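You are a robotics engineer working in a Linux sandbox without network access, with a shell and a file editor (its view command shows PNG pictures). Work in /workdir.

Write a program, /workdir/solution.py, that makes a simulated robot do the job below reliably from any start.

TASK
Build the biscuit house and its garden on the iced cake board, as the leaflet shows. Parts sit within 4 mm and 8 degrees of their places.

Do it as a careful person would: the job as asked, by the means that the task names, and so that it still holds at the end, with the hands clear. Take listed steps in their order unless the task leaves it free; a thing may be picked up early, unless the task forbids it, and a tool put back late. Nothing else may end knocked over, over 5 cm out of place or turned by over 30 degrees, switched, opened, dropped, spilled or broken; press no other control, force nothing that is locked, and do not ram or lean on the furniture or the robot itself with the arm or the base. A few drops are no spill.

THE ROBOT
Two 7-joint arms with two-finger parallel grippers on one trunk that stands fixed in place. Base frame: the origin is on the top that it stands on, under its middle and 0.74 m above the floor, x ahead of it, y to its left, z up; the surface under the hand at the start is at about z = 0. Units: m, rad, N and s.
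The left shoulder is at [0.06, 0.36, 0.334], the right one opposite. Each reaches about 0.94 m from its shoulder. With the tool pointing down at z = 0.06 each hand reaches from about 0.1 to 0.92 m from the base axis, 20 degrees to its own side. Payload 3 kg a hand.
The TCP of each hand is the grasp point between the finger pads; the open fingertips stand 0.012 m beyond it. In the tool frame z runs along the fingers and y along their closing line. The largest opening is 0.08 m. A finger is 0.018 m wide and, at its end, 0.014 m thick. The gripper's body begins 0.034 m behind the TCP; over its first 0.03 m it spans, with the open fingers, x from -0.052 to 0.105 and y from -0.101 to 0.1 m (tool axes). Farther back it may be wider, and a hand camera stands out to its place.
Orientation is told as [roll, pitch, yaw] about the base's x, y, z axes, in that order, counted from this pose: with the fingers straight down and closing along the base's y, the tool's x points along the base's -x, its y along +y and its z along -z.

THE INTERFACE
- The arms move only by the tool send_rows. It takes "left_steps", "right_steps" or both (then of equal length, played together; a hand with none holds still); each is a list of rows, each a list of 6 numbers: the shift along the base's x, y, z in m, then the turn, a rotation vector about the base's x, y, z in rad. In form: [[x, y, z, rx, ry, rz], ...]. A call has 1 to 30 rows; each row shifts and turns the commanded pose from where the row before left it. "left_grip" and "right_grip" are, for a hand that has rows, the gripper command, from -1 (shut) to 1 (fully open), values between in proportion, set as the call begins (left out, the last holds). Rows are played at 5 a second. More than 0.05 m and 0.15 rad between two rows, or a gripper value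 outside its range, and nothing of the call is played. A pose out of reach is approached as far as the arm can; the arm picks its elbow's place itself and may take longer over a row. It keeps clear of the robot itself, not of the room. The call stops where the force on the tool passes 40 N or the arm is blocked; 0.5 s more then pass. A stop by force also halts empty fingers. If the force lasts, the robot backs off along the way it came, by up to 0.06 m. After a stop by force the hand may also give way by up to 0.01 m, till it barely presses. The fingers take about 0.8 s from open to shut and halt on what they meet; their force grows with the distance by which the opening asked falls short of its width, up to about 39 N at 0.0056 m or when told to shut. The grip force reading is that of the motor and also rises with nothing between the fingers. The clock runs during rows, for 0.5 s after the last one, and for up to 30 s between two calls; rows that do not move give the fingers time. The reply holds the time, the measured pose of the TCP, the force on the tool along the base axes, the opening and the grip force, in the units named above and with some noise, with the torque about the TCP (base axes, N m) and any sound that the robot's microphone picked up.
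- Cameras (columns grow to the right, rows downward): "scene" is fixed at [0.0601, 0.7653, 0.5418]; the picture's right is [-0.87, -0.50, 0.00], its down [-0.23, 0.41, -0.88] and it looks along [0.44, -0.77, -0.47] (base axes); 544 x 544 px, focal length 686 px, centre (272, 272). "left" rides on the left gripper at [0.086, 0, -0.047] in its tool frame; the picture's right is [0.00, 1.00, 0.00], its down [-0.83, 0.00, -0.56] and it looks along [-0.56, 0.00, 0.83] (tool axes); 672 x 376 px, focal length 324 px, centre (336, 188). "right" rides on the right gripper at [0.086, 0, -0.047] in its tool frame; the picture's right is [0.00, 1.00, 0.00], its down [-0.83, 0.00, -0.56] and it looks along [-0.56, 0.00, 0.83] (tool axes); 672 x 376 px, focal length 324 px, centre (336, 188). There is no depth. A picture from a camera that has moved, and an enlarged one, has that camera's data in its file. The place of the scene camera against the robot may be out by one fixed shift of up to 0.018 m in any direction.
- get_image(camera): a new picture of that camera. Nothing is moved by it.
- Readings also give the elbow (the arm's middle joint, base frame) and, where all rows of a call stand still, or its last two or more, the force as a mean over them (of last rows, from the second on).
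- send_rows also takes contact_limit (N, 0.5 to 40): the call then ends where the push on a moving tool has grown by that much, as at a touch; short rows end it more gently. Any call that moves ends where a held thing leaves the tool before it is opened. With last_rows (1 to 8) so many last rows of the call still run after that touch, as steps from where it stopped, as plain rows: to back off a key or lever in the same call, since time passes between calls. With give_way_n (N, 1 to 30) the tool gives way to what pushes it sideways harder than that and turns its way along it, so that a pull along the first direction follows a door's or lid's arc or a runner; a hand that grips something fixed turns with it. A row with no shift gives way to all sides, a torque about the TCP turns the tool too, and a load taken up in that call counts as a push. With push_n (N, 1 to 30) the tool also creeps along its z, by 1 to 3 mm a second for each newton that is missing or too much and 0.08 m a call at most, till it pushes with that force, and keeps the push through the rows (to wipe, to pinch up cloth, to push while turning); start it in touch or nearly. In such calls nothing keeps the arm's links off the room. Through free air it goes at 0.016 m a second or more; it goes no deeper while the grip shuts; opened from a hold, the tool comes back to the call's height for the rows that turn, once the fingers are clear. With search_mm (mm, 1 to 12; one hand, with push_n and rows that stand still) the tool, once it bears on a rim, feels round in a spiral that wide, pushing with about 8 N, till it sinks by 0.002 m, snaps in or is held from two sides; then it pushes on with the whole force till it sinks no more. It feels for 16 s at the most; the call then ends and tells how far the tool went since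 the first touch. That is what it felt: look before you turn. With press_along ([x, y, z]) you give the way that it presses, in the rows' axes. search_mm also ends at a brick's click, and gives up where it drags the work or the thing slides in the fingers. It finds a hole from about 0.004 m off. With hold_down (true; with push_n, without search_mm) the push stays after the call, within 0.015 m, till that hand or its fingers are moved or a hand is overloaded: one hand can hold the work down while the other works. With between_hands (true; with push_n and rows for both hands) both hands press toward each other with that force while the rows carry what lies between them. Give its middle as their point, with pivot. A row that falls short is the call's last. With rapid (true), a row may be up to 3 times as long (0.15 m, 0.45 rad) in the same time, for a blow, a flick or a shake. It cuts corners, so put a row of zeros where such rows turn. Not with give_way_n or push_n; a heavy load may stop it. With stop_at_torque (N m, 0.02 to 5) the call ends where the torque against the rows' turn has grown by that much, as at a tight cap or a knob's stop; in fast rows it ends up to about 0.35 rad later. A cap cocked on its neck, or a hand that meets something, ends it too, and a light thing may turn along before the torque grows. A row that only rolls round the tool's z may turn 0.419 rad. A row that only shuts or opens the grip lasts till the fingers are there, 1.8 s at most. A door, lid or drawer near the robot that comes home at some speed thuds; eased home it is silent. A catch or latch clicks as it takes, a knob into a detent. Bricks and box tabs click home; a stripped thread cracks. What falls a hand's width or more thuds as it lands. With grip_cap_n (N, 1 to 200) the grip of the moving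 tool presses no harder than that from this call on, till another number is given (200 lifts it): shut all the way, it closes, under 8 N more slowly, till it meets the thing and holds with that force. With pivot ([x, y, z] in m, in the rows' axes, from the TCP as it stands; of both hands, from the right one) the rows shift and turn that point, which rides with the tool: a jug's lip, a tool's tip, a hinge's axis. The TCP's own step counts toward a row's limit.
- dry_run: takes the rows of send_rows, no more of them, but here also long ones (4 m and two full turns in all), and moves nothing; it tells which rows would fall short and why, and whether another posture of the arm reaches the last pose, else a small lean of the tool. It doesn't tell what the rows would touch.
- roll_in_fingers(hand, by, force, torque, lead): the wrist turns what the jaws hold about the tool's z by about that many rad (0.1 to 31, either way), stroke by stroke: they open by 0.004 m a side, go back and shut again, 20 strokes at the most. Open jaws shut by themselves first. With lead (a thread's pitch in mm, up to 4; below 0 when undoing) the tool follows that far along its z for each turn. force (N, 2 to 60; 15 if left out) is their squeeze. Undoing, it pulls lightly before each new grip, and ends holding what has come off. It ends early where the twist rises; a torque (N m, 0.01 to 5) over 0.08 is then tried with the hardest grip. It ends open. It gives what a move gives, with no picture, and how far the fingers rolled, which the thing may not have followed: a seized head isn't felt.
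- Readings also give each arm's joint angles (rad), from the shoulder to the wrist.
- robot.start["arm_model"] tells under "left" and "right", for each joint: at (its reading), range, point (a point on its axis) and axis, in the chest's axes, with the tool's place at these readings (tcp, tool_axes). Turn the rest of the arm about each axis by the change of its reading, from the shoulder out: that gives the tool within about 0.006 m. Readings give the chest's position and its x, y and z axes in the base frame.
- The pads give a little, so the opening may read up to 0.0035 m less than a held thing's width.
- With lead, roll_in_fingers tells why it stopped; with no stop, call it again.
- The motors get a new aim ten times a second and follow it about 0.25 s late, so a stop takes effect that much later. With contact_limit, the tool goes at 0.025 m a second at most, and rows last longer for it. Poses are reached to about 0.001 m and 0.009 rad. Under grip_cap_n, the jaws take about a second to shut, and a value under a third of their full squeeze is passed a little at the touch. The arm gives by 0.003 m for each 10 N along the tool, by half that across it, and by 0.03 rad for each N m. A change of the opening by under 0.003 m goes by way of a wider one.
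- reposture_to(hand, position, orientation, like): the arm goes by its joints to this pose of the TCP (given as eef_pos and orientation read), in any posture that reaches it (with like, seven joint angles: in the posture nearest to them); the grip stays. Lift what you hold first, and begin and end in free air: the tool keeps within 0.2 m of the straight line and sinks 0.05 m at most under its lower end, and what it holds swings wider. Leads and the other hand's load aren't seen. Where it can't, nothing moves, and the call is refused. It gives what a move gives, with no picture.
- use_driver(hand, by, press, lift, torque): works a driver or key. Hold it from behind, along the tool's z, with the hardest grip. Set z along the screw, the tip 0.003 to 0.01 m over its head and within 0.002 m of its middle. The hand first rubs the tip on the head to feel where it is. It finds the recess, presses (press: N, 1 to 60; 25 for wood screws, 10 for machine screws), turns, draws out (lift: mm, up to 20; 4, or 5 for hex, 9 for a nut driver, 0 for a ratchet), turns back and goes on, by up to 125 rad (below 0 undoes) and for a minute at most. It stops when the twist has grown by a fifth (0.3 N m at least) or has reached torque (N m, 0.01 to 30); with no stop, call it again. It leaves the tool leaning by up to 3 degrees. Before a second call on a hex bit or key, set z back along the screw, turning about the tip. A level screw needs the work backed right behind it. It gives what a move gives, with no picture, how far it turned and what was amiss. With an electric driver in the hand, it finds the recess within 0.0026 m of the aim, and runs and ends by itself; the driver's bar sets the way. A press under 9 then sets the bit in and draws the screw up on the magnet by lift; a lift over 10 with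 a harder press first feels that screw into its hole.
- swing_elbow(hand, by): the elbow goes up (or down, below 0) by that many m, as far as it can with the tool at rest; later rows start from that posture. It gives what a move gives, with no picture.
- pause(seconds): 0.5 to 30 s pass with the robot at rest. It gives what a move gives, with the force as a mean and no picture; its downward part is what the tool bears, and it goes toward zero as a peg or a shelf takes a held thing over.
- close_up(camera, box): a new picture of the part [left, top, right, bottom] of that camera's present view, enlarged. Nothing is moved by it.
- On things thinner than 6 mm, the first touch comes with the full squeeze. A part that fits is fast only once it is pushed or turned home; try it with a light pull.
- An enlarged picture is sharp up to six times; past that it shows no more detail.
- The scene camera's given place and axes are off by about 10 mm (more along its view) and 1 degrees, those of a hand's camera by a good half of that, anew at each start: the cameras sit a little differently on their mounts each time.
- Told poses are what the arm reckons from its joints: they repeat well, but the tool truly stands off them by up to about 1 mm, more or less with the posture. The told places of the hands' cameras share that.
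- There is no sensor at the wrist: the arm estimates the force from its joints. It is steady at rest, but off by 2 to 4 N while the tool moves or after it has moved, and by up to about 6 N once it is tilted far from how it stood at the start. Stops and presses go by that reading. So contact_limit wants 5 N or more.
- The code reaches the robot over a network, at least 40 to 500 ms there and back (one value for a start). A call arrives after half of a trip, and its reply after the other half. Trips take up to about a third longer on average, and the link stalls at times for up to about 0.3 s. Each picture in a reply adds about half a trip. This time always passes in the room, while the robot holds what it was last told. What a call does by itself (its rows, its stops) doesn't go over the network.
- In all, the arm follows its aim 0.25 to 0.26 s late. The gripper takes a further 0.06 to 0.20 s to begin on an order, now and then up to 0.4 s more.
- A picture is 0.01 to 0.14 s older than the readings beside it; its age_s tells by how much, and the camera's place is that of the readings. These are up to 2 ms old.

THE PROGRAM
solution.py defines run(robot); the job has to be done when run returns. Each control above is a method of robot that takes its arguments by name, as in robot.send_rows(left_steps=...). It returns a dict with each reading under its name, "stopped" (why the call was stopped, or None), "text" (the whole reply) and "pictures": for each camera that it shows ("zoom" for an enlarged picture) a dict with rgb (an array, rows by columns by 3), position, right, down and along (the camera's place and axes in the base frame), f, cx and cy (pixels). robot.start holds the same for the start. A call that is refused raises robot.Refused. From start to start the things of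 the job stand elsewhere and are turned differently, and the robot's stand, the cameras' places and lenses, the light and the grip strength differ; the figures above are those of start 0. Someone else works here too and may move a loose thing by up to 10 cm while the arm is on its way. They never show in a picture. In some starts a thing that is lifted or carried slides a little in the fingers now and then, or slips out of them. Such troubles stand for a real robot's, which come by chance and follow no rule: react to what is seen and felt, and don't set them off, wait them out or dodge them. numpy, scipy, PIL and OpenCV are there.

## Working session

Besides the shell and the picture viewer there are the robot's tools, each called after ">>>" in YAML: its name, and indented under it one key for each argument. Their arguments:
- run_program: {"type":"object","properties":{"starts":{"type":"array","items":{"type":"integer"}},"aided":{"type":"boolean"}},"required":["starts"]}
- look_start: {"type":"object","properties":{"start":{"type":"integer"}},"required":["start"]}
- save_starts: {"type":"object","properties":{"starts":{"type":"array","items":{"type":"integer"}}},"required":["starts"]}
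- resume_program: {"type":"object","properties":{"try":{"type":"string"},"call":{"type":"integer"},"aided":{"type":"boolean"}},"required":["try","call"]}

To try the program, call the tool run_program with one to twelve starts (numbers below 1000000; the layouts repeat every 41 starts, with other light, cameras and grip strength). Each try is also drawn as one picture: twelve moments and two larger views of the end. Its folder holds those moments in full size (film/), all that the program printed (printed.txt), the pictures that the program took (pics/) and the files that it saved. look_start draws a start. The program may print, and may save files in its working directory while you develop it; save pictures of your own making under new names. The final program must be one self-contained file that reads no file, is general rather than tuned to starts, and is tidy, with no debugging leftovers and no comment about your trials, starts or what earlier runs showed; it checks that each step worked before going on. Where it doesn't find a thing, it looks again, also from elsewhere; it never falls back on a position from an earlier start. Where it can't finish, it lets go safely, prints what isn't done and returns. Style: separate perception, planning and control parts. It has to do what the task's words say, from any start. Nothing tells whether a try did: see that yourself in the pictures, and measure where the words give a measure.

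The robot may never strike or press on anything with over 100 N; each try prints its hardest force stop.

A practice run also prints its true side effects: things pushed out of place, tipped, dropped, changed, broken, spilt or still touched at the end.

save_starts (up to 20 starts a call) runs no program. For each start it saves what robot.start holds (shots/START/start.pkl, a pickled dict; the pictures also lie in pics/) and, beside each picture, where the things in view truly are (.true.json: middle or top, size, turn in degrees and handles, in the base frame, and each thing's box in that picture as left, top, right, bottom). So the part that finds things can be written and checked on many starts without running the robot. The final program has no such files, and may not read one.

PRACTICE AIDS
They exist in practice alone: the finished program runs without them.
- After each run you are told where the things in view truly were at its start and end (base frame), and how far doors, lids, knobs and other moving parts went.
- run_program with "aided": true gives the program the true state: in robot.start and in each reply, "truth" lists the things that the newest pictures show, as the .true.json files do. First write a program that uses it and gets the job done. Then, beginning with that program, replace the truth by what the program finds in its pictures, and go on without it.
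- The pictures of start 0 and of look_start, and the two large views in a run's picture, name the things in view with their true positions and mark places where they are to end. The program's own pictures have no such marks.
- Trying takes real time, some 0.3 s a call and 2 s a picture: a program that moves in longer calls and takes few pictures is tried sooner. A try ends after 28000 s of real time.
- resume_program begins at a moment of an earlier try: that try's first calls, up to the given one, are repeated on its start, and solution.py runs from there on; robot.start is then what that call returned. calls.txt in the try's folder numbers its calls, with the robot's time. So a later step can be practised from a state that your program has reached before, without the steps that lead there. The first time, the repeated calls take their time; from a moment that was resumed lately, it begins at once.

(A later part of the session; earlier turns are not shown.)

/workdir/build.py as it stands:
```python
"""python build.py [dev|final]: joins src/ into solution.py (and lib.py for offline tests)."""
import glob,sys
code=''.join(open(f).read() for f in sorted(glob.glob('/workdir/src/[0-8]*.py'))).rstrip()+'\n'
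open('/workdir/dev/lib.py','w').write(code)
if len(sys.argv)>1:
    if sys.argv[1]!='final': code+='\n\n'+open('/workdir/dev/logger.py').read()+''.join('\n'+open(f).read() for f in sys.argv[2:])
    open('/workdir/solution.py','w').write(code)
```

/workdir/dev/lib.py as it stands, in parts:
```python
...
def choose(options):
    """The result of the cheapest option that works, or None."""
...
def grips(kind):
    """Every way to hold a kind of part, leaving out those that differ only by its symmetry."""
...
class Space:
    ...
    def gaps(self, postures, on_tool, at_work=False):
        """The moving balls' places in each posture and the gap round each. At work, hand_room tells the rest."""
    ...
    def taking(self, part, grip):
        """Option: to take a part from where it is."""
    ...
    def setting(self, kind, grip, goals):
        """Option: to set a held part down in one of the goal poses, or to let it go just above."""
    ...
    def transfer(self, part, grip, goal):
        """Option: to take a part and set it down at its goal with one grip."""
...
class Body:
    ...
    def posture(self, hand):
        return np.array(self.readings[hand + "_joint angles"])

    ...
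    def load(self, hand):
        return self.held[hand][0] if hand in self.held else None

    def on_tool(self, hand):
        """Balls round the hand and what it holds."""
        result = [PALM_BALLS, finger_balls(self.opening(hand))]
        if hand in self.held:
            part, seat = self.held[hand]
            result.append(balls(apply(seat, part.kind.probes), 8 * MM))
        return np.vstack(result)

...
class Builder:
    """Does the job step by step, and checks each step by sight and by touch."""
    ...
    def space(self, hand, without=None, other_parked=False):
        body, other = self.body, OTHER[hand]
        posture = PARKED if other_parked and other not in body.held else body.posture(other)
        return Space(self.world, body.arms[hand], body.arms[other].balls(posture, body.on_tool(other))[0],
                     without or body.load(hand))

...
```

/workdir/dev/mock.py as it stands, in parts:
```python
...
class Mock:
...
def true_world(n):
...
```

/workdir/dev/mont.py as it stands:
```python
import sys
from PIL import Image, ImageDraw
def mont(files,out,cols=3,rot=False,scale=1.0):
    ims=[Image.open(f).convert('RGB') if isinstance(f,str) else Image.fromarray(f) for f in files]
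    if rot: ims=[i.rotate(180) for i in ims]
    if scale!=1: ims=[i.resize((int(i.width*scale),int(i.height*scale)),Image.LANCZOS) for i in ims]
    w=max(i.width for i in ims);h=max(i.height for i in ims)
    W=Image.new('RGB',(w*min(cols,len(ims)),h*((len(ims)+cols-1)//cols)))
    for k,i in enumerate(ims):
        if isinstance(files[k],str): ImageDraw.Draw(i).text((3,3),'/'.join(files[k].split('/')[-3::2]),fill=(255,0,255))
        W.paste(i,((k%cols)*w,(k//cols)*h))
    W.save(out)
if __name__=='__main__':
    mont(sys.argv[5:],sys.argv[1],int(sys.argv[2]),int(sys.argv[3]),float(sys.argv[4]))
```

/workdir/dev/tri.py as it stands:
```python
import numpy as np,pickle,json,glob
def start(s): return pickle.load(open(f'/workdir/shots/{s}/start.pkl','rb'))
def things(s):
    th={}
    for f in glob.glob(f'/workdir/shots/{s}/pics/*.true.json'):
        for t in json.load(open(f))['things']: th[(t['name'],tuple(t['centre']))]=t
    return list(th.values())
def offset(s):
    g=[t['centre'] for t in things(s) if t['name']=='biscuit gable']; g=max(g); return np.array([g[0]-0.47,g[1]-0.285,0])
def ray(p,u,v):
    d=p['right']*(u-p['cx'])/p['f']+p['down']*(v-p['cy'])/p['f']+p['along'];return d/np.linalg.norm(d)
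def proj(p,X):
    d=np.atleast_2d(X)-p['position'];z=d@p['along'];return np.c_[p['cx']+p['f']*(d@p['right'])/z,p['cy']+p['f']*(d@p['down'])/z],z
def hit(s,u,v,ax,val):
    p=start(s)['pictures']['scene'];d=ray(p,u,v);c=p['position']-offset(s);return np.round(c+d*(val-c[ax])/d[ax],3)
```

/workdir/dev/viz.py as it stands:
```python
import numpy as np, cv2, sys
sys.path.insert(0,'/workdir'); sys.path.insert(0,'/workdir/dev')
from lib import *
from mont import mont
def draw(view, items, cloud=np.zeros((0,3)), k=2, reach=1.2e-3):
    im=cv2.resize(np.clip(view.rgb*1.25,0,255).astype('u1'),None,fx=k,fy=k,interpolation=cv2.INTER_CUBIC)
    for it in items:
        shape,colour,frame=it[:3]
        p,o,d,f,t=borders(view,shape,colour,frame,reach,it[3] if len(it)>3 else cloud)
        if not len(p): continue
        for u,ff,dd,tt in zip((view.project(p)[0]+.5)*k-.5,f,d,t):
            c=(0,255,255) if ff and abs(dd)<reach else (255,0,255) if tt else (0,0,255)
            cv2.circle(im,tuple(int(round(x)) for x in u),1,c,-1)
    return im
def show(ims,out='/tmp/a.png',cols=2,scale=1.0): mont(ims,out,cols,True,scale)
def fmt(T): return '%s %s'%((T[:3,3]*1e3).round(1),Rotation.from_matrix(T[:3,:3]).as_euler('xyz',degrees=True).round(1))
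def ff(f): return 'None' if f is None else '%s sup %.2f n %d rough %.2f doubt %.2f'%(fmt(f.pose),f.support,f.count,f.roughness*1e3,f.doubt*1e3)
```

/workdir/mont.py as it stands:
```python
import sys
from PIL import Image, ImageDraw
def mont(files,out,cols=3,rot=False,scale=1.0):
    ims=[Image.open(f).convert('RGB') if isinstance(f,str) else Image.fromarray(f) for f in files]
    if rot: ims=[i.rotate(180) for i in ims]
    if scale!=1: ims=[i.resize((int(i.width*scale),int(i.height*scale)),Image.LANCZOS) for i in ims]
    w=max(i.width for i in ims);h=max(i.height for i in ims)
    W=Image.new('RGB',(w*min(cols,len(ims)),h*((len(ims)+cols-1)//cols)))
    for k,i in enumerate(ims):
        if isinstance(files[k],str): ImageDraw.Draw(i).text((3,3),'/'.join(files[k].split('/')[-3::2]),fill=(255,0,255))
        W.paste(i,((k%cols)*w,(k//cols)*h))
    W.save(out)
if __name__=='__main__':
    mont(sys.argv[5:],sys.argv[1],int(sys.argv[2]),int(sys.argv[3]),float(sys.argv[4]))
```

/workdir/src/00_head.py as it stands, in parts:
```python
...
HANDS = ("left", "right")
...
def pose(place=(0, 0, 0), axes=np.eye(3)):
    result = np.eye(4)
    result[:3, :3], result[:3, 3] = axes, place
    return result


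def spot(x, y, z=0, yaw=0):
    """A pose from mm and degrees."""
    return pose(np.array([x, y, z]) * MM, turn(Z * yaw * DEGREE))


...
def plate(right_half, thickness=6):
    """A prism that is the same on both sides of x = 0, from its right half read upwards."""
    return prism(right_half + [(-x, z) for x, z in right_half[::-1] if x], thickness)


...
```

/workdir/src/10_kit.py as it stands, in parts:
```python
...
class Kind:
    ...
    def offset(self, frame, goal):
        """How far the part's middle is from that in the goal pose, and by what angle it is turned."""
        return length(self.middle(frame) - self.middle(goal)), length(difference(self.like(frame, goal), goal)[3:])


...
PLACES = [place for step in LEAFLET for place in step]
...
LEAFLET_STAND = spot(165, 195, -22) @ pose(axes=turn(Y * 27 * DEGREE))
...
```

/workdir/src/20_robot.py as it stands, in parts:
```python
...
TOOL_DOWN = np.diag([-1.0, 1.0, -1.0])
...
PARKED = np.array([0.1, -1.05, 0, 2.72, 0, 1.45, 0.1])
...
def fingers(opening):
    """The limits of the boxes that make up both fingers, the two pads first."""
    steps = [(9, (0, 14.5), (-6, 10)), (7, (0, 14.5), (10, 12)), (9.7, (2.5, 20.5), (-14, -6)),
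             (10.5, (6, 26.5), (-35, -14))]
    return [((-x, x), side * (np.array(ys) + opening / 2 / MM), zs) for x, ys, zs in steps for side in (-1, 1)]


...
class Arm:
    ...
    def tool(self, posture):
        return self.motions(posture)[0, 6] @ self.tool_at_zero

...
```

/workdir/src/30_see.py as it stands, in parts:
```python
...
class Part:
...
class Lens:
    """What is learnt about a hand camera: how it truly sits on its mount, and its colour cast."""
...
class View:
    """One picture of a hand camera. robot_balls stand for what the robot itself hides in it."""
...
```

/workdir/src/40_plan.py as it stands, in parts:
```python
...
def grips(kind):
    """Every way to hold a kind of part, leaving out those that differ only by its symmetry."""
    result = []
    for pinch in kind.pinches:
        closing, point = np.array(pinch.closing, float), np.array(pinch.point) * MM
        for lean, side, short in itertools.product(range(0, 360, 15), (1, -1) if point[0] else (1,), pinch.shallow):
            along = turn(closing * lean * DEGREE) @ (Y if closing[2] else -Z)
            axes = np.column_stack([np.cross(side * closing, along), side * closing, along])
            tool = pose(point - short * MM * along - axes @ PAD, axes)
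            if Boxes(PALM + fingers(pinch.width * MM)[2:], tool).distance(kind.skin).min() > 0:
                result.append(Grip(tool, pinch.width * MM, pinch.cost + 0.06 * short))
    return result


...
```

```bash
cd /workdir && sed -i 's/^PARKED = .*/PARKED = np.array([0.1, -1.05, 0, 2.72, 0, 1.45, 0.1])/' src/20_robot.py && python build.py dev && cat > /tmp/t3.py <<'E'
import sys,time; sys.path.insert(0,'/workdir/dev')
from mock import *
for n in map(int,sys.argv[1:]):
    m=Mock(n); b=Builder(m); W=b.world=true_world(n); print('start',n,tri.offset(n),fmt(b.body.arms['right'].tool(PARKED)), b.space('right').gaps(PARKED,b.body.on_tool('right'))[1].min().round(3))
    done=[]
    for kind,goal in PLACES:
        goal=W.board@goal; t=time.time()
        parts=[p for p in W.parts if p.kind is kind and p not in done]
        if not parts: print(kind.name,'unknown'); W.parts.append(Part(kind,goal)); done.append(W.parts[-1]); continue
        sp={(h,p):b.space(h,p,True) for h in HANDS for p in parts}
        plan=choose(s.transfer(p,g,goal) for (h,p),s in sp.items() for g in grips(kind))
        if plan:
            e=lambda T:Rotation.from_matrix(T[:3,:3]@TOOL_DOWN).as_euler('xyz',degrees=True).round()
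            st=choose([sp[plan.hand,plan.part].setting(kind,plan.grip,[goal@t for t in kind.twins])])
            print('%-16s %5s %.1fs'%(kind.name,plan.hand,time.time()-t),plan.part.pose[:2,3].round(2),(plan.grip.tool[:3,3]*1e3).round(),'take',e(plan.taking.tool),plan.taking.posture.round(1),'set',st and (e(st.tool),st.posture.round(1)))
        else: print(kind.name,'NO PLAN %.1fs'%(time.time()-t),fmt(parts[0].pose))
        p=plan.part if plan else parts[0]; p.pose=goal; done.append(p)
E
python /tmp/t3.py 0 5 11 2>&1 | sed 's/array//g'
```

```text
start 0 [0. 0. 0.] [ 308.4 -334.8  401.9] [ 179.9    1.2 -180. ] 0.035
wall NO PLAN 0.2s [240. 285.  10.] [ 0.  0. 90.]
wall NO PLAN 0.0s [286. 285.  10.] [ 0.  0. 90.]
gable NO PLAN 0.2s [424. 285.  10.] [ 0.  0. 90.]
gable NO PLAN 0.0s [470. 285.  10.] [ 0.  0. 90.]
door NO PLAN 0.8s [ 305. -240.   10.] [ 0.  0. 90.]
roof NO PLAN 0.8s [332. 285.  10.] [ 0.  0. 90.]
roof NO PLAN 0.3s [378. 285.  10.] [ 0.  0. 90.]
chimney unknown
short tree half NO PLAN 0.1s [ 415. -240.   10.] [ 0.  0. 90.]
short tree half NO PLAN 0.0s [ 415. -345.   10.] [ 0.  0. 90.]
tall tree half NO PLAN 0.3s [ 470. -240.   10.] [ 0.  0. 90.]
tall tree half NO PLAN 0.3s [ 470. -345.   10.] [ 0.  0. 90.]
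fence            right 1.0s [ 0.36 -0.24] [26.  0. 31.] take [ 0.  0. 90.] [ 0.4 -0.1  0.1  2.9  0.   0.3 -1.1] set (([ 0.,  0., 90.]), ([ 1. ,  0.3,  0.2,  2.3, -0.1,  0.5, -0.3]))
fence            right 0.9s [ 0.36 -0.34] [26.  0. 31.] take [  0.   0. -90.] [ 2.2  0.4 -1.8  2.9  1.   0.5  1. ] set (([ 0.,  0., 90.]), ([ 0.8,  0. ,  0.2,  2.8, -0. ,  0.4, -0.5]))
orange gumdrop   right 8.4s [ 0.5  -0.43] [ 2.  0. 19.] take [ 0. 15. 87.] [ 0.5  0.3 -0.5  2.6 -0.4  0.4 -1.2] set (([ 0., 15., 45.]), ([ 0.7, -0. ,  0.1,  2.8,  0. ,  0.6,  0. ]))
purple gumdrop   right 7.1s [ 0.51 -0.39] [ 2.  0. 19.] take [ 0. 15.  6.] [ 0.1  0.3 -0.1  2.3  0.   0.7 -0.2] set (([-0., 15., 90.]), ([ 0.8,  0.1,  0.1,  2.7, -0.3,  0.6, -0.4]))
yellow gumdrop unknown
start 5 [-0.05 -0.1   0.  ] [ 308.5 -335.1  401.7] [ 179.9    1.2 -180. ] 0.093
wall NO PLAN 0.0s [190. 185.  10.] [ 0.  0. 90.]
wall NO PLAN 0.0s [236. 185.  10.] [ 0.  0. 90.]
gable NO PLAN 0.0s [374. 185.  10.] [ 0.  0. 90.]
gable NO PLAN 0.0s [420. 185.  10.] [ 0.  0. 90.]
door NO PLAN 0.7s [ 255. -340.   10.] [ 0.  0. 90.]
roof NO PLAN 0.4s [282. 185.  10.] [ 0.  0. 90.]
roof NO PLAN 0.3s [328. 185.  10.] [ 0.  0. 90.]
chimney NO PLAN 4.1s [  94. -238.    0.] [  0.   0. -80.]
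short tree half NO PLAN 0.0s [ 365. -340.   10.] [ 0.  0. 90.]
short tree half NO PLAN 0.0s [ 365. -445.   10.] [ 0.  0. 90.]
tall tree half NO PLAN 0.3s [ 420. -340.   10.] [ 0.  0. 90.]
tall tree half NO PLAN 0.3s [ 420. -445.   10.] [ 0.  0. 90.]
fence            right 1.6s [ 0.31 -0.44] [26.  0. 31.] take [  0.   0. -90.] [-1.3  0.3  1.3  2.7  2.5 -0.5 -1. ] set (([  0.,   0., -90.]), ([ 0.8,  0.1,  0.4,  2.7, -0.1,  0.4, -3.4]))
fence            right 1.0s [ 0.31 -0.34] [26.  0. 31.] take [  0.   0. -90.] [ 1.1  0.3 -1.3  2.7 -2.5 -0.4 -2.4] set (([  0.,   0., -90.]), ([ 2. ,  0.3, -1.1,  2.6, -2.5, -0.5, -1.3]))
orange gumdrop unknown
purple gumdrop    left 5.1s [ 0.49 -0.28] [ 0.  0. 19.] take [  0.   0. -79.] [ 0.9  1.   0.1  1.1 -0.1  1.  -0.4] set (([  0.,   0., -90.]), ([ 1.1,  0.4,  0.2,  2.2, -0.2,  0.6, -0.2]))
yellow gumdrop    left 4.0s [ 0.48 -0.35] [-2.  0. 19.] take [ -0. -15. -38.] [ 1.1  1.  -0.   1.2 -0.1  0.7  0.5] set (([  0., -15.,  60.]), ([ 0.6,  0.6,  0.7,  2. , -0.7,  0.9, -3.5]))
start 11 [ 0.  -0.2  0. ] [ 308.5 -334.9  401.9] [ 179.9    1.2 -180. ] 0.109
wall NO PLAN 0.0s [240.  85.  10.] [ 0.  0. 90.]
wall NO PLAN 0.0s [286.  85.  10.] [ 0.  0. 90.]
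gable NO PLAN 0.0s [424.  85.  10.] [ 0.  0. 90.]
gable NO PLAN 0.0s [470.  85.  10.] [ 0.  0. 90.]
door NO PLAN 0.7s [ 305. -440.   10.] [ 0.  0. 90.]
roof NO PLAN 0.4s [332.  85.  10.] [ 0.  0. 90.]
roof NO PLAN 0.3s [378.  85.  10.] [ 0.  0. 90.]
chimney NO PLAN 3.1s [ 502. -640.    0.] [  0.   0. 146.]
short tree half NO PLAN 0.0s [ 415. -440.   10.] [ 0.  0. 90.]
short tree half NO PLAN 0.0s [ 415. -545.   10.] [ 0.  0. 90.]
tall tree half NO PLAN 0.3s [ 470. -440.   10.] [ 0.  0. 90.]
tall tree half NO PLAN 0.2s [ 470. -545.   10.] [ 0.  0. 90.]
fence            right 1.0s [ 0.36 -0.54] [26.  0. 31.] take [ 0.  0. 90.] [-0.3 -0.1 -0.2  2.9 -0.1  0.3 -2. ] set (([ 0.,  0., 90.]), ([ 0.8, -0. ,  0.2,  2.9,  0. ,  0.3, -0.6]))
fence            right 0.9s [ 0.36 -0.44] [26.  0. 31.] take [  0.   0. -90.] [ 0.2 -0.2 -0.7  3.  -0.3  0.3  1.4] set (([  0.,   0., -90.]), ([-0.7,  0.2,  1.4,  2.7,  2.6, -0.4, -0.3]))
orange gumdrop NO PLAN 9.9s [ 194.5 -342.7    5.9] [ 122.    0. -146.]
purple gumdrop unknown
yellow gumdrop NO PLAN 17.9s [ 553. -575.    0.] [  0.   0. 165.]
```

>>> run_program:
  starts: [0,5,7,11,16,37]
  aided: true

```text
start 0: the program ran to its end; ended at 82 s after 55 calls; force stops 0; side effects: none; picture: runs/009_start0/film.png
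truly, at the start (base frame, m): biscuit wall middle [0.24, 0.285, 0.039], turned -90.0 degrees; biscuit roof middle [0.332, 0.285, 0.045], turned -90.0 degrees; biscuit gable middle [0.424, 0.285, 0.06], turned -90.0 degrees; biscuit fence middle [0.36, -0.24, 0.027], turned -90.0 degrees; short tree half middle [0.415, -0.24, 0.034], turned -90.0 degrees; tall tree half middle [0.47, -0.24, 0.048], turned -90.0 degrees; biscuit wall middle [0.286, 0.285, 0.039], turned -90.0 degrees; biscuit roof middle [0.378, 0.285, 0.045], turned -90.0 degrees; biscuit gable middle [0.47, 0.285, 0.06], turned -90.0 degrees; biscuit fence middle [0.36, -0.345, 0.027], turned -90.0 degrees; short tree half middle [0.415, -0.345, 0.034], turned -90.0 degrees; tall tree half middle [0.47, -0.345, 0.048], turned -90.0 degrees; biscuit door middle [0.305, -0.24, 0.032], turned -90.0 degrees; purple gumdrop middle [0.507, -0.389, 0.01], turned 66.0 degrees; orange gumdrop middle [0.496, -0.431, 0.01], turned -63.0 degrees; biscuit house leaflet middle [0.622, 0.198, 0.133], turned -93.0 degrees
truly, at the end (base frame, m): biscuit wall middle [0.24, 0.285, 0.039], turned -90.0 degrees; biscuit roof middle [0.332, 0.285, 0.045], turned -90.0 degrees; biscuit gable middle [0.424, 0.285, 0.06], turned -90.0 degrees; biscuit fence middle [0.36, -0.24, 0.027], turned -90.0 degrees; short tree half middle [0.415, -0.24, 0.034], turned -90.0 degrees; tall tree half middle [0.47, -0.24, 0.048], turned -90.0 degrees; biscuit wall middle [0.286, 0.285, 0.039], turned -90.0 degrees; biscuit roof middle [0.378, 0.285, 0.045], turned -90.0 degrees; biscuit gable middle [0.47, 0.285, 0.06], turned -90.0 degrees; biscuit fence middle [0.36, -0.345, 0.027], turned -90.0 degrees; short tree half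 middle [0.415, -0.345, 0.034], turned -90.0 degrees; tall tree half middle [0.47, -0.345, 0.048], turned -90.0 degrees; biscuit door middle [0.305, -0.24, 0.032], turned -90.0 degrees; biscuit chimney middle [0.17, -0.22, 0.021], turned -153.0 degrees; yellow gumdrop middle [0.194, -0.137, 0.01], turned -126.0 degrees; purple gumdrop middle [0.507, -0.389, 0.01], turned 66.0 degrees
calls 55 views 23 clock 81.5 cpu 7

start 5: the program ran to its end; ended at 91 s after 54 calls; force stops 0; side effects: none; picture: runs/009_start5/film.png
truly, at the start (base frame, m): biscuit wall middle [0.19, 0.185, 0.039], turned -90.0 degrees; biscuit roof middle [0.282, 0.185, 0.045], turned -90.0 degrees; biscuit gable middle [0.374, 0.185, 0.06], turned -90.0 degrees; biscuit fence middle [0.31, -0.34, 0.027], turned -90.0 degrees; short tree half middle [0.365, -0.34, 0.034], turned -90.0 degrees; tall tree half middle [0.42, -0.34, 0.048], turned -90.0 degrees; biscuit wall middle [0.236, 0.185, 0.039], turned -90.0 degrees; biscuit roof middle [0.328, 0.185, 0.045], turned -90.0 degrees; biscuit gable middle [0.42, 0.185, 0.06], turned -90.0 degrees; biscuit fence middle [0.31, -0.445, 0.027], turned -90.0 degrees; short tree half middle [0.365, -0.445, 0.034], turned -90.0 degrees; tall tree half middle [0.42, -0.445, 0.048], turned -90.0 degrees; biscuit door middle [0.255, -0.34, 0.032], turned -90.0 degrees; biscuit chimney middle [0.094, -0.238, 0.021], turned -80.0 degrees; yellow gumdrop middle [0.477, -0.35, 0.01], turned -173.0 degrees; purple gumdrop middle [0.487, -0.282, 0.01], turned -49.0 degrees
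truly, at the end (base frame, m): biscuit wall middle [0.19, 0.185, 0.039], turned -90.0 degrees; biscuit roof middle [0.282, 0.185, 0.045], turned -90.0 degrees; biscuit gable middle [0.374, 0.185, 0.06], turned -90.0 degrees; biscuit fence middle [0.31, -0.34, 0.027], turned -90.0 degrees; short tree half middle [0.365, -0.34, 0.034], turned -90.0 degrees; tall tree half middle [0.42, -0.34, 0.048], turned -90.0 degrees; biscuit wall middle [0.236, 0.185, 0.039], turned -90.0 degrees; biscuit roof middle [0.328, 0.185, 0.045], turned -90.0 degrees; biscuit gable middle [0.42, 0.185, 0.06], turned -90.0 degrees; biscuit fence middle [0.31, -0.445, 0.027], turned -90.0 degrees; short tree half middle [0.365, -0.445, 0.034], turned -90.0 degrees; tall tree half middle [0.42, -0.445, 0.048], turned -90.0 degrees; biscuit door middle [0.255, -0.34, 0.032], turned -90.0 degrees; biscuit chimney middle [0.094, -0.238, 0.021], turned -80.0 degrees; yellow gumdrop middle [0.477, -0.35, 0.01], turned -173.0 degrees; purple gumdrop middle [0.487, -0.282, 0.01], turned -49.0 degrees
calls 54 views 23 clock 89.9 cpu 10

start 7: the program ran to its end; ended at 78 s after 55 calls; force stops 0; side effects: none; picture: runs/009_start7/film.png
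truly, at the start (base frame, m): biscuit wall middle [0.24, 0.285, 0.039], turned -90.0 degrees; biscuit roof middle [0.332, 0.285, 0.045], turned -90.0 degrees; biscuit gable middle [0.424, 0.285, 0.06], turned -90.0 degrees; biscuit fence middle [0.36, -0.24, 0.027], turned -90.0 degrees; short tree half middle [0.415, -0.24, 0.034], turned -90.0 degrees; tall tree half middle [0.47, -0.24, 0.048], turned -90.0 degrees; biscuit wall middle [0.286, 0.285, 0.039], turned -90.0 degrees; biscuit roof middle [0.378, 0.285, 0.045], turned -90.0 degrees; biscuit gable middle [0.47, 0.285, 0.06], turned -90.0 degrees; biscuit fence middle [0.36, -0.345, 0.027], turned -90.0 degrees; short tree half middle [0.415, -0.345, 0.034], turned -90.0 degrees; tall tree half middle [0.47, -0.345, 0.048], turned -90.0 degrees; biscuit door middle [0.305, -0.24, 0.032], turned -90.0 degrees; biscuit chimney middle [0.192, -0.266, 0.021], turned -82.0 degrees; yellow gumdrop middle [0.55, -0.24, 0.009], turned -82.0 degrees; purple gumdrop middle [0.169, -0.139, 0.01], turned 49.0 degrees
truly, at the end (base frame, m): biscuit wall middle [0.24, 0.285, 0.039], turned -90.0 degrees; biscuit roof middle [0.332, 0.285, 0.045], turned -90.0 degrees; biscuit gable middle [0.424, 0.285, 0.06], turned -90.0 degrees; biscuit fence middle [0.36, -0.24, 0.027], turned -90.0 degrees; short tree half middle [0.415, -0.24, 0.034], turned -90.0 degrees; tall tree half middle [0.47, -0.24, 0.048], turned -90.0 degrees; biscuit wall middle [0.286, 0.285, 0.039], turned -90.0 degrees; biscuit roof middle [0.378, 0.285, 0.045], turned -90.0 degrees; biscuit gable middle [0.47, 0.285, 0.06], turned -90.0 degrees; biscuit fence middle [0.36, -0.345, 0.027], turned -90.0 degrees; short tree half middle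 [0.415, -0.345, 0.034], turned -90.0 degrees; tall tree half middle [0.47, -0.345, 0.048], turned -90.0 degrees; biscuit door middle [0.305, -0.24, 0.032], turned -90.0 degrees; biscuit chimney middle [0.192, -0.266, 0.021], turned -82.0 degrees; yellow gumdrop middle [0.55, -0.24, 0.009], turned -82.0 degrees; purple gumdrop middle [0.169, -0.139, 0.01], turned 49.0 degrees
calls 55 views 23 clock 78.3 cpu 7

start 11: the program ran to its end; ended at 71 s after 56 calls; force stops 0; side effects: none; picture: runs/009_start11/film.png
truly, at the start (base frame, m): biscuit wall middle [0.24, 0.085, 0.039], turned -90.0 degrees; biscuit roof middle [0.332, 0.085, 0.045], turned -90.0 degrees; biscuit gable middle [0.424, 0.085, 0.06], turned -90.0 degrees; biscuit fence middle [0.36, -0.44, 0.027], turned -90.0 degrees; short tree half middle [0.415, -0.44, 0.034], turned -90.0 degrees; tall tree half middle [0.47, -0.44, 0.048], turned -90.0 degrees; biscuit wall middle [0.286, 0.085, 0.039], turned -90.0 degrees; biscuit roof middle [0.378, 0.085, 0.045], turned -90.0 degrees; biscuit gable middle [0.47, 0.085, 0.06], turned -90.0 degrees; biscuit fence middle [0.36, -0.545, 0.027], turned -90.0 degrees; short tree half middle [0.415, -0.545, 0.034], turned -90.0 degrees; tall tree half middle [0.47, -0.545, 0.048], turned -90.0 degrees; biscuit door middle [0.305, -0.44, 0.032], turned -90.0 degrees; biscuit chimney middle [0.502, -0.64, 0.021], turned 146.0 degrees; yellow gumdrop middle [0.553, -0.575, 0.01], turned 165.0 degrees; orange gumdrop middle [0.19, -0.336, 0.009], turned -146.0 degrees
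truly, at the end (base frame, m): biscuit wall middle [0.24, 0.085, 0.039], turned -90.0 degrees; biscuit roof middle [0.332, 0.085, 0.045], turned -90.0 degrees; biscuit gable middle [0.424, 0.085, 0.06], turned -90.0 degrees; biscuit fence middle [0.36, -0.44, 0.027], turned -90.0 degrees; short tree half middle [0.415, -0.44, 0.034], turned -90.0 degrees; tall tree half middle [0.47, -0.44, 0.048], turned -90.0 degrees; biscuit wall middle [0.286, 0.085, 0.039], turned -90.0 degrees; biscuit roof middle [0.378, 0.085, 0.045], turned -90.0 degrees; biscuit gable middle [0.47, 0.085, 0.06], turned -90.0 degrees; biscuit fence middle [0.36, -0.545, 0.027], turned -90.0 degrees; short tree half middle [0.415, -0.545, 0.034], turned -90.0 degrees; tall tree half middle [0.47, -0.545, 0.048], turned -90.0 degrees; biscuit door middle [0.305, -0.44, 0.032], turned -90.0 degrees; biscuit chimney middle [0.502, -0.64, 0.021], turned 146.0 degrees; yellow gumdrop middle [0.553, -0.575, 0.01], turned 165.0 degrees; purple gumdrop middle [0.197, -0.511, 0.01], turned 151.0 degrees
calls 56 views 23 clock 71.1 cpu 10

start 16: the program ran to its end; ended at 79 s after 54 calls; force stops 0; side effects: none; picture: runs/009_start16/film.png
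truly, at the start (base frame, m): biscuit wall middle [0.24, 0.185, 0.039], turned -90.0 degrees; biscuit roof middle [0.332, 0.185, 0.045], turned -90.0 degrees; biscuit gable middle [0.424, 0.185, 0.06], turned -90.0 degrees; biscuit fence middle [0.36, -0.34, 0.027], turned -90.0 degrees; short tree half middle [0.415, -0.34, 0.034], turned -90.0 degrees; tall tree half middle [0.47, -0.34, 0.048], turned -90.0 degrees; biscuit wall middle [0.286, 0.185, 0.039], turned -90.0 degrees; biscuit roof middle [0.378, 0.185, 0.045], turned -90.0 degrees; biscuit gable middle [0.47, 0.185, 0.06], turned -90.0 degrees; biscuit fence middle [0.36, -0.445, 0.027], turned -90.0 degrees; short tree half middle [0.415, -0.445, 0.034], turned -90.0 degrees; tall tree half middle [0.47, -0.445, 0.048], turned -90.0 degrees; biscuit door middle [0.305, -0.34, 0.032], turned -90.0 degrees; biscuit chimney middle [0.513, -0.398, 0.025], turned -125.0 degrees; yellow gumdrop middle [0.522, -0.344, 0.01], turned 151.0 degrees; purple gumdrop middle [0.521, -0.214, 0.01], turned -180.0 degrees
truly, at the end (base frame, m): biscuit wall middle [0.24, 0.185, 0.039], turned -90.0 degrees; biscuit roof middle [0.332, 0.185, 0.045], turned -90.0 degrees; biscuit gable middle [0.424, 0.185, 0.06], turned -90.0 degrees; biscuit fence middle [0.36, -0.34, 0.027], turned -90.0 degrees; short tree half middle [0.415, -0.34, 0.034], turned -90.0 degrees; tall tree half middle [0.47, -0.34, 0.048], turned -90.0 degrees; biscuit wall middle [0.286, 0.185, 0.039], turned -90.0 degrees; biscuit roof middle [0.378, 0.185, 0.045], turned -90.0 degrees; biscuit gable middle [0.47, 0.185, 0.06], turned -90.0 degrees; biscuit fence middle [0.36, -0.445, 0.027], turned -90.0 degrees; short tree half middle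 [0.415, -0.445, 0.034], turned -90.0 degrees; tall tree half middle [0.47, -0.445, 0.048], turned -90.0 degrees; biscuit door middle [0.305, -0.34, 0.032], turned -90.0 degrees; biscuit chimney middle [0.513, -0.398, 0.025], turned -125.0 degrees; yellow gumdrop middle [0.522, -0.344, 0.01], turned 151.0 degrees; purple gumdrop middle [0.521, -0.214, 0.01], turned -180.0 degrees
calls 54 views 23 clock 78.5 cpu 9

start 37: the program ran to its end; ended at 78 s after 56 calls; force stops 0; side effects: none; picture: runs/009_start37/film.png
truly, at the start (base frame, m): biscuit wall middle [0.24, 0.285, 0.039], turned -90.0 degrees; biscuit roof middle [0.332, 0.285, 0.045], turned -90.0 degrees; biscuit gable middle [0.424, 0.285, 0.06], turned -90.0 degrees; biscuit fence middle [0.36, -0.24, 0.027], turned -90.0 degrees; short tree half middle [0.415, -0.24, 0.034], turned -90.0 degrees; tall tree half middle [0.47, -0.24, 0.048], turned -90.0 degrees; biscuit wall middle [0.286, 0.285, 0.039], turned -90.0 degrees; biscuit roof middle [0.378, 0.285, 0.045], turned -90.0 degrees; biscuit gable middle [0.47, 0.285, 0.06], turned -90.0 degrees; biscuit fence middle [0.36, -0.345, 0.027], turned -90.0 degrees; short tree half middle [0.415, -0.345, 0.034], turned -90.0 degrees; tall tree half middle [0.47, -0.345, 0.048], turned -90.0 degrees; biscuit door middle [0.305, -0.24, 0.032], turned -90.0 degrees; biscuit chimney middle [0.157, -0.23, 0.021], turned -81.0 degrees; yellow gumdrop middle [0.324, -0.196, 0.02], turned -98.0 degrees; purple gumdrop middle [0.181, -0.234, 0.01], turned -117.0 degrees
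truly, at the end (base frame, m): biscuit wall middle [0.24, 0.285, 0.039], turned -90.0 degrees; biscuit roof middle [0.332, 0.285, 0.045], turned -90.0 degrees; biscuit gable middle [0.424, 0.285, 0.06], turned -90.0 degrees; biscuit fence middle [0.36, -0.24, 0.027], turned -90.0 degrees; short tree half middle [0.415, -0.24, 0.034], turned -90.0 degrees; tall tree half middle [0.47, -0.24, 0.048], turned -90.0 degrees; biscuit wall middle [0.286, 0.285, 0.039], turned -90.0 degrees; biscuit roof middle [0.378, 0.285, 0.045], turned -90.0 degrees; biscuit gable middle [0.47, 0.285, 0.06], turned -90.0 degrees; biscuit fence middle [0.36, -0.345, 0.027], turned -90.0 degrees; short tree half middle [0.415, -0.345, 0.034], turned -90.0 degrees; tall tree half middle [0.47, -0.345, 0.048], turned -90.0 degrees; biscuit door middle [0.305, -0.24, 0.032], turned -90.0 degrees; biscuit chimney middle [0.157, -0.23, 0.021], turned -81.0 degrees; yellow gumdrop middle [0.324, -0.196, 0.02], turned -98.0 degrees; purple gumdrop middle [0.181, -0.234, 0.01], turned -117.0 degrees
calls 56 views 23 clock 77.6 cpu 7
```

```bash
cd /workdir && sed -i 's/fingers(pinch.width \* MM)\[2:\]/fingers(pinch.width * MM)[4:]/' src/40_plan.py && sed -i 's/both fingers, the two pads first/both fingers; the first four are the pads/' src/20_robot.py && python build.py && python /tmp/t3.py 0 11 2>&1 | sed 's/array//g; s/  */ /g; s/\. / /g; s/\.,/,/g'; head -30 runs/009_start0/log.txt | cut -c1-200; grep -A2 calibrate runs/009_*/log.txt | cut -c1-150
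```

```text
start 0 [0 0 0.] [ 308.4 -334.8 401.9] [ 179.9 1.2 -180 ] 0.035
wall right 9.7s [0.24 0.29] [26 0 49.] take [ 0 15 -90.] [ 0.9 0.5 0.4 2.1 -0.3 0.3 -3.3] set (([ 0, 15, 0.]), ([0.6, 0.3, 0.1, 2.2, 0.2, 0.8, 0.6]))
wall right 5.2s [0.29 0.29] [26 0 49.] take [ 0 -15 90.] [ 1 0.5 0.2 2 -0 0.4 -0.4] set (([ 0, -15, -0.]), ([ 1.1, 0.3, -0.1, 2.3, -0.4, 0.4, 1.4]))
gable left 1.5s [0.42 0.29] [ 0 0 84.] take [ 0 0 -90.] [ 0.2 -0.2 -0 2.8 -0 0.5 -1.4] set (([ 0, 0, -90.]), ([ 0.6, -0 , 0.1, 2.4, 0 , 0.7, -0.9]))
gable NO PLAN 3.3s [470 285 10.] [ 0 0 90.]
door NO PLAN 2.6s [ 305 -240 10.] [ 0 0 90.]
roof left 2.2s [0.38 0.29] [ 1 0 61.] take [ 0 15 -90.] [ 0.3 -0.2 0 2.9 -0.4 0.6 -0.8] set (([51, 10, 12.]), ([ 0.9, 0.4, 0 , 1.9, -0.3, 1.6, 1.1]))
roof left 7.6s [0.33 0.29] [64 0 46.] take [-0 60 90.] [-0.3 0.2 -0.3 2.7 0.9 1.2 0.2] set (([ 67, 34, -127.]), ([ 1 , -0 , 0.1, 2.9, -2.3, 1 , 0.7]))
chimney unknown
short tree half left 5.1s [ 0.42 -0.24] [ 1 0 39.] take [-0 30 90.] [0.8 0.6 0.2 2 0.8 0.2 1.8] set (([ 0, 30, -90.]), ([ 0.9, 0.6, 0 , 1.8, -0.3, 1.2, -0.4]))
short tree half right 2.0s [ 0.42 -0.34] [ 1 0 39.] take [-0 30 90.] [ 0.3 0 -0.1 2.7 -0.8 0.7 -0.6] set (([-0, 30, 90.]), ([ 0.7, 0.1, 0.1, 2.5, -0.4, 0.9, -0.4]))
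tall tree half right 2.9s [ 0.47 -0.24] [ 0 0 63.] take [ 0 0 90.] [ 0.3 0 -0 2.6 -0 0.5 -1.3] set (([0, 0, 0.]), ([ 0.6, 0 , 0.1, 2.5, -0 , 0.6, 0.7]))
tall tree half right 2.3s [ 0.47 -0.34] [ 0 0 63.] take [ 0 0 90.] [ 0.1 -0 -0.1 2.7 -0 0.5 -1.5] set (([0, 0, 0.]), ([ 0.6, -0.2, 0.1, 2.8, 0 , 0.6, 0.7]))
fence right 7.0s [ 0.36 -0.24] [26 0 31.] take [ 0 0 90.] [ 0.4 -0.1 0 2.9 0 0.3 -1.1] set (([ 0, 0, 90.]), ([ 1 , 0.3, 0.2, 2.3, -0.1, 0.5, -0.3]))
fence left 4.2s [ 0.36 -0.34] [-4 0 29.] take [ 0 -30 -90.] [ 0.8 0.8 0.4 1.8 0 0.1 -0.6] set (([ -0, -30, 90.]), ([ 0.9, 0.3, 0.2, 2.3, -0.3, 1.1, -3.3]))
orange gumdrop right 10.3s [ 0.5 -0.43] [ 2 0 19.] take [-0 15 72.] [ 0.3 0.3 -0.4 2.5 -0.3 0.5 -1 ] set (([ 0, 15, 45.]), ([ 0.7, -0 , 0.1, 2.8, 0 , 0.6, 0 ]))
purple gumdrop right 11.0s [ 0.51 -0.39] [ 2 0 19.] take [ 0 15 6.] [ 0.1 0.3 -0.2 2.3 0 0.7 -0.2] set (([-0, 15, 90.]), ([ 0.8, 0.1, 0.1, 2.7, -0.3, 0.6, -0.4]))
yellow gumdrop unknown
start 11 [ 0 -0.2 0 ] [ 308.5 -334.9 401.9] [ 179.9 1.2 -180 ] 0.109
wall right 1.6s [0.29 0.09] [ 0 0 49.] take [ 0 0 90.] [ 0.9 0.2 0.2 2.4 -0.1 0.5 -0.4] set (([0, 0, 0.]), ([ 0.5, -0.1, 0 , 2.8, 0 , 0.4, 0.5]))
wall right 0.8s [0.24 0.09] [ 0 0 49.] take [ 0 0 90.] [ 1 0.2 0.2 2.5 -0.1 0.5 -0.3] set (([0, 0, 0.]), ([ 0.6, 0 , 0.1, 2.7, -0 , 0.4, 0.7]))
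gable right 1.2s [0.42 0.09] [ 0 0 84.] take [ 0 0 90.] [ 0.7 0.3 0.1 2.1 -0.1 0.7 -0.6] set (([ 0, 0, 90.]), ([ 0.4, -0.1, 0.1, 2.6, 0 , 0.7, -1.1]))
gable NO PLAN 3.5s [470 85 10.] [ 0 0 90.]
door NO PLAN 2.5s [ 305 -440 10.] [ 0 0 90.]
roof right 1.4s [0.38 0.09] [ 1 0 61.] take [-0 15 90.] [ 0.9 0.4 0.1 2 -0.2 1 -0.4] set (([51, 10, 12.]), ([ 0.2, -0 , 0.1, 2.6, 1.2, 1 , -0.7]))
roof right 4.4s [0.33 0.09] [63 0 33.] take [ 0 45 90.] [ 1.2 1 -0 1.1 -0.2 1.8 -0.3] set (([ 59, 27, -143.]), ([ 0.9, -0.1, 0.2, 2.8, -1.2, 1.2, -1.4]))
chimney right 5.0s [ 0.5 -0.64] [ 0 -1 29.] take [-0 30 56.] [-0 0.5 -0.4 2.2 -0.5 0.7 -0.9] set (([ 0, 30, -0.]), ([0.4, 0 , 0.1, 2.4, 0.2, 1.2, 0.3]))
short tree half right 4.9s [ 0.42 -0.44] [ 2 0 30.] take [-0 45 90.] [ 0.3 0.2 -0.1 2.7 -1.1 0.9 -0.4] set (([ 0, 45, -90.]), ([-0 , 0.1, 0 , 2.7, 1.2, 0.8, 0.5]))
short tree half right 3.3s [ 0.42 -0.54] [ 1 0 39.] take [-0 30 90.] [-0.2 0.1 -0.2 2.7 -1.2 0.5 -0.8] set (([-0, 30, 90.]), ([ 0.3, -0.1, 0 , 2.9, -0.8, 0.7, -0.6]))
tall tree half right 3.4s [ 0.47 -0.44] [ 0 0 63.] take [ 0 0 90.] [-0.1 -0 -0.1 2.7 -0 0.5 -1.8] set (([0, 0, 0.]), ([ 0.3, -0.2, -0 , 2.8, -0 , 0.6, 0.2]))
tall tree half right 3.1s [ 0.47 -0.54] [ 2 0 66.] take [-0 15 90.] [-0.1 0.1 -0.3 2.6 -0.6 0.4 -1.4] set (([ 0, 15, 0.]), ([ 0.2, -0.4, -0 , 2.9, 0 , 0.9, 0.1]))
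fence right 8.7s [ 0.36 -0.44] [28 0 29.] take [ 0 15 -90.] [-0.2 -0.1 -0.2 2.9 0.5 0.5 0.7] set (([-0, 15, 90.]), ([ 0.9, 0 , 0.2, 2.7, -0.2, 0.6, -0.3]))
fence right 8.8s [ 0.36 -0.54] [28 0 29.] take [-0 15 90.] [-0.3 -0.1 -0.2 2.9 -1 0.3 -1.1] set (([ 0, 15, -90.]), ([-0.5, 0 , 0.6, 2.9, -2.3, -0.3, -2.3]))
orange gumdrop NO PLAN 18.1s [ 194.5 -342.7 5.9] [ 122 0 -146.]
purple gumdrop unknown
yellow gumdrop right 34.9s [ 0.55 -0.57] [-1 0 15.] take [ 0 -15 -45.] [-0 0.4 -0.3 2.5 0.1 0.1 0.4] set None
[1 3s cpu0]   rows left 10 [-182.6   -3.3   57.9   -0.5  498.    -2. ] {} -> [0.3789, 0.0302, 0.3596] [-0.004, 0.496, 0.0] F [0.4, 0.1, 1.8] w 0.08 0.0 {"left joints allow a turn about the tool's z of
[2 3s cpu0]   view 0 left f 324 eye [0.327 0.03  0.442] along [ 0.1  -0.   -0.99]
[2 3s cpu1] see_board [352.6  -6.2  23.1] [ 0.6  1.1 -0.1] sup 1.00 n 323 rough 0.28 doubt 1.24
[3 3s cpu1]   view 1 left f 634 eye [0.327 0.03  0.442] along [ 0.1 -0.  -1. ]
[3 3s cpu1] see_board [352.6  -6.1  22.5] [ 0.2  0.5 -0.2] sup 0.98 n 296 rough 0.23 doubt 1.47
[4 5s cpu1]   repost right [ 0.2  -0.96  0.2   2.67  0.16  1.41  0.29] dq 0.00 [-0.3  0.1 -0.3] w 0.08 
[5 6s cpu1]   repost right [ 0.1  -1.05  0.    2.72  0.    1.45  0.1 ] dq 0.00 [-0.1 -0.5 -0.3] w 0.08 
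[6 7s cpu1]   repost left [0.57 0.16 0.12 2.23 0.44 1.11 0.69] dq 0.03 [-0.1 -0.1  0.1] w 0.08 
[7 7s cpu1]   view 2 left f 356 eye [ 0.335 -0.007  0.281] along [ 0.08  0.02 -1.  ]
[7 7s cpu1] see_board [354.   -6.3  22.5] [-0.   0.5 -0.1] sup 0.93 n 295 rough 0.24 doubt 1.13
[8 11s cpu1]   repost left [ 0.69 -0.14  0.1   2.65  0.04  0.62 -0.82] dq 0.01 [ 0.5 -0.2  0.4] w 0.08 
[9 11s cpu1]   view 3 left f 375 eye [0.357 0.148 0.235] along [-0.   -0.57 -0.82]
[9 11s cpu1] see_board [354.5  -3.2  21.7] [ 0.5 -0.2 -0.1] sup 0.99 n 325 rough 0.13 doubt 0.56
[10 13s cpu2]   repost left [0.72 0.04 0.16 2.36 0.02 1.   0.08] dq 0.04 [ 0.1 -0.1  0.2] w 0.08 
[11 13s cpu2]   view 4 left f 366 eye [0.294 0.062 0.267] along [ 0.24 -0.24 -0.94]
[11 13s cpu2] see_board [353.6  -4.3  21.9] [ 0.5  0.3 -0.1] sup 0.99 n 291 rough 0.24 doubt 1.18
[12 16s cpu2]   repost left [ 0.77 -0.02  0.09  2.49  0.39  0.7   1.35] dq 0.11 [-0.2 -0.7  0.5] w 0.08 
[13 16s cpu2]   view 5 left f 349 eye [ 0.294 -0.064  0.267] along [ 0.24  0.24 -0.94]
[13 16s cpu2] see_board [355.2  -6.3  22.3] [-0.2  0.5 -0.1] sup 0.94 n 283 rough 0.25 doubt 0.93
[14 19s cpu2]   repost left [ 0.1  -1.05  0.    2.72  0.    1.45  0.1 ] dq 0.01 [-0.4 -0.2  0. ] w 0.08 
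[15 20s cpu2]   repost right [ 0.2  -0.96  0.2   2.67  0.16  1.41  0.29] dq 0.00 [-0.6  0.3  0.1] w 0.08 
[16 22s cpu2]   repost right [ 0.49 -0.33  0.17  2.32  0.03  1.39  0.11] dq 0.02 [ 0.2  0.7 -0.2] w 0.08 
[17 24s cpu2]   repost right [ 0.79  0.31  0.13  1.98 -0.1   1.37 -0.07] dq 0.01 [-0.3  0.4 -0. ] w 0.08 
[18 24s cpu2]   view 6 right f 324 eye [ 0.344 -0.02   0.281] along [ 0.05  0.07 -1.  ]
[18 24s cpu2] see_board [357.6  -6.4  23.4] [ 0.9  1.  -0.2] sup 0.96 n 366 rough 0.42 doubt 0.94
[19 27s cpu2]   repost right [ 0.68 -0.14  0.11  2.66  0.04  0.62 -0.82] dq 0.02 [-0.   0.1 -0.4] w 0.08 
[20 27s cpu2]   view 7 right f 376 eye [ 0.356 -0.15   0.235] along [-0.    0.57 -0.82]
[20 27s cpu2] see_board [357.9  -4.4  22.6] [ 0.6  0.5 -0.1] sup 0.99 n 273 rough 0.27 doubt 0.97
[21 29s cpu2]   repost right [0.72 0.03 0.16 2.36 0.02 0.99 0.08] dq 0.06 [ 0.  -0.2 -0.2] w 0.08 
[22 29s cpu2]   view 8 right f 348 eye [ 0.293 -0.063  0.266] along [ 0.24  0.24 -0.94]
runs/009_start0/log.txt:[24 32s cpu3] calibrate [355.1  -4.8  22.6] [ 0.   0.  -0.1]
runs/009_start0/log.txt-     left [ 1.7 -0.8  0. ] [-0.5 -0.2 -0. ] [0.966 0.99  1.047]
runs/009_start0/log.txt-     right [ 5.6  2.4 -0.2] [ 0.5 -0.5 -0.2] [0.988 0.991 1.021]
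--
runs/009_start11/log.txt:[25 32s cpu4] calibrate [ 355.2 -204.8   22.7] [ 0.   0.  -0.4]
runs/009_start11/log.txt-     left [-1.6 -0.3 -8.9] [-0.1 -0.3  0.6] [0.97  0.989 1.045]
runs/009_start11/log.txt-     right [-2.1 -3.  -3.5] [-1.  -0.3  0.8] [0.982 0.984 1.035]
--
runs/009_start16/log.txt:[23 28s cpu3] calibrate [ 355.5 -105.1   22.3] [0.  0.  0.2]
runs/009_start16/log.txt-     left [ 0.3 -7.4 -1.4] [-0.6  0.4  0.1] [0.979 0.99  1.032]
runs/009_start16/log.txt-     right [-1.9 -1.4 -6.4] [-0.3  0.4 -0.2] [0.987 0.993 1.02 ]
--
runs/009_start37/log.txt:[24 31s cpu3] calibrate [354.7  -4.2  23.8] [ 0.   0.  -0.4]
runs/009_start37/log.txt-     left [-1.7 -5.3 -6.7] [0.4 0.3 0.1] [0.964 0.978 1.063]
runs/009_start37/log.txt-     right [ 4.9  0.2 -5. ] [ 0.2 -0.8  0.4] [0.992 0.981 1.029]
--
runs/009_start5/log.txt:[22 34s cpu3] calibrate [ 305.  -105.1   23.2] [ 0.   0.  -0.1]
runs/009_start5/log.txt-     left [-3.2 -3.5  3.3] [-0.2  0.1  0.4] [0.979 0.98  1.044]
runs/009_start5/log.txt-     right [-7.5 -5.9 -1.1] [-0.5 -0.1  0.2] [0.981 0.978 1.044]
--
runs/009_start7/log.txt:[24 30s cpu3] calibrate [355.2  -4.8  22.5] [ 0.   0.  -0.3]
runs/009_start7/log.txt-     left [  0.8   1.4 -10.3] [0.2 0.  0.2] [0.991 0.985 1.025]
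runs/009_start7/log.txt-     right [6.2 1.8 4.3] [ 0.  -0.   0.1] [0.962 1.005 1.035]
```

```bash
cd /workdir && cat >> dev/viz.py <<'E'
import pickle,glob
KINDS={k.name:k for k,_ in PLACES}
def rec(run,n): return pickle.load(open(f'/workdir/runs/{run}/v{n:03d}.pkl','rb'))
def lenses(run):
    L={}
    for f in sorted(glob.glob(f'/workdir/runs/{run}/v*.pkl'))[::-1]:
        d=pickle.load(open(f,'rb')); L.setdefault(d['hand'],Lens(d['mount'],d['gains']))
        if len(L)==2: return L
def vload(run,n,L=None):
    d=rec(run,n); p=d['picture']; p['rgb']=cv2.imdecode(p['rgb'],1)
    v=View(p,L[d['hand']] if L else Lens(d['mount'],d['gains']),d['balls'].astype(float)); v.d=d; v.n=n; return v
def truths(run,ns):
    T={}
    for n in ns:
        for t in rec(run,n)['truth'] or []: T[t['name'],tuple(t['centre'])]=t
    return list(T.values())
E
cat > /tmp/t4.py <<'E'
import sys; sys.path.insert(0,'/workdir/dev')
from viz import *
import tri
ims=[]
for s in (0,5,7,11,16,37):
    run=f'009_start{s}'; L=lenses(run); o=tri.offset(s)
    print(s,[(np.round(t['centre']-o,3),t['yaw'],t['size']) for t in truths(run,range(23)) if 'leaf' in t['name']])
    if s in (0,7):
      for n in (10,12,13):
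        v=vload(run,n,L); B=rec(run,22)['board']
        ims.append(draw(v,[(plate([(210,0),(210,297)],1),'mark',B@LEAFLET_STAND@spot(0,0,yaw=90))],k=1))
show(ims,cols=3)
E
python /tmp/t4.py; grep -o '{"left joints.*' runs/009_start0/log.txt | head -1; python -m cProfile -s tottime /tmp/t3.py 0 | grep -A14 tottime | cut -c1-140
```

```text
0 [(array([0.622, 0.198, 0.133]), -93.0, [0.42, 0.193, 0.265])]
5 [(array([0.62 , 0.185, 0.133]), -90.0, [0.42, 0.193, 0.265])]
7 []
11 []
16 []
37 []
{"left joints allow a turn about the tool's z of": [4.189, -1.396]}
   ncalls  tottime  percall  cumtime  percall filename:lineno(function)
   713517   31.992    0.000   31.992    0.000 {method 'reduce' of 'numpy.ufunc' objects}
    82932    7.828    0.000   33.778    0.000 lib.py:170(distance)
    19481    7.200    0.000   56.465    0.003 lib.py:957(hand_room)
   143154    4.544    0.000    4.544    0.000 lib.py:61(apply)
   149691    3.268    0.000    3.268    0.000 {built-in method numpy._core._multiarray_umath.c_einsum}
     3246    2.588    0.001   13.387    0.004 lib.py:443(approach)
    51252    2.170    0.000    2.380    0.000 lib.py:421(motions)
     1042    1.742    0.002    3.557    0.003 lib.py:967(gaps)
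    50174    1.107    0.000    3.492    0.000 lib.py:42(turn_vector)
   149691    0.973    0.000    4.368    0.000 lib.py:80(length)
    48583    0.799    0.000    2.138    0.000 numeric.py:1556(cross)
    50203    0.758    0.000    1.471    0.000 numeric.py:2373(isclose)
    49125    0.611    0.000    0.973    0.000 lib.py:462(_strain)
    39802    0.606    0.000    0.735    0.000 lib.py:382(fingers)
```

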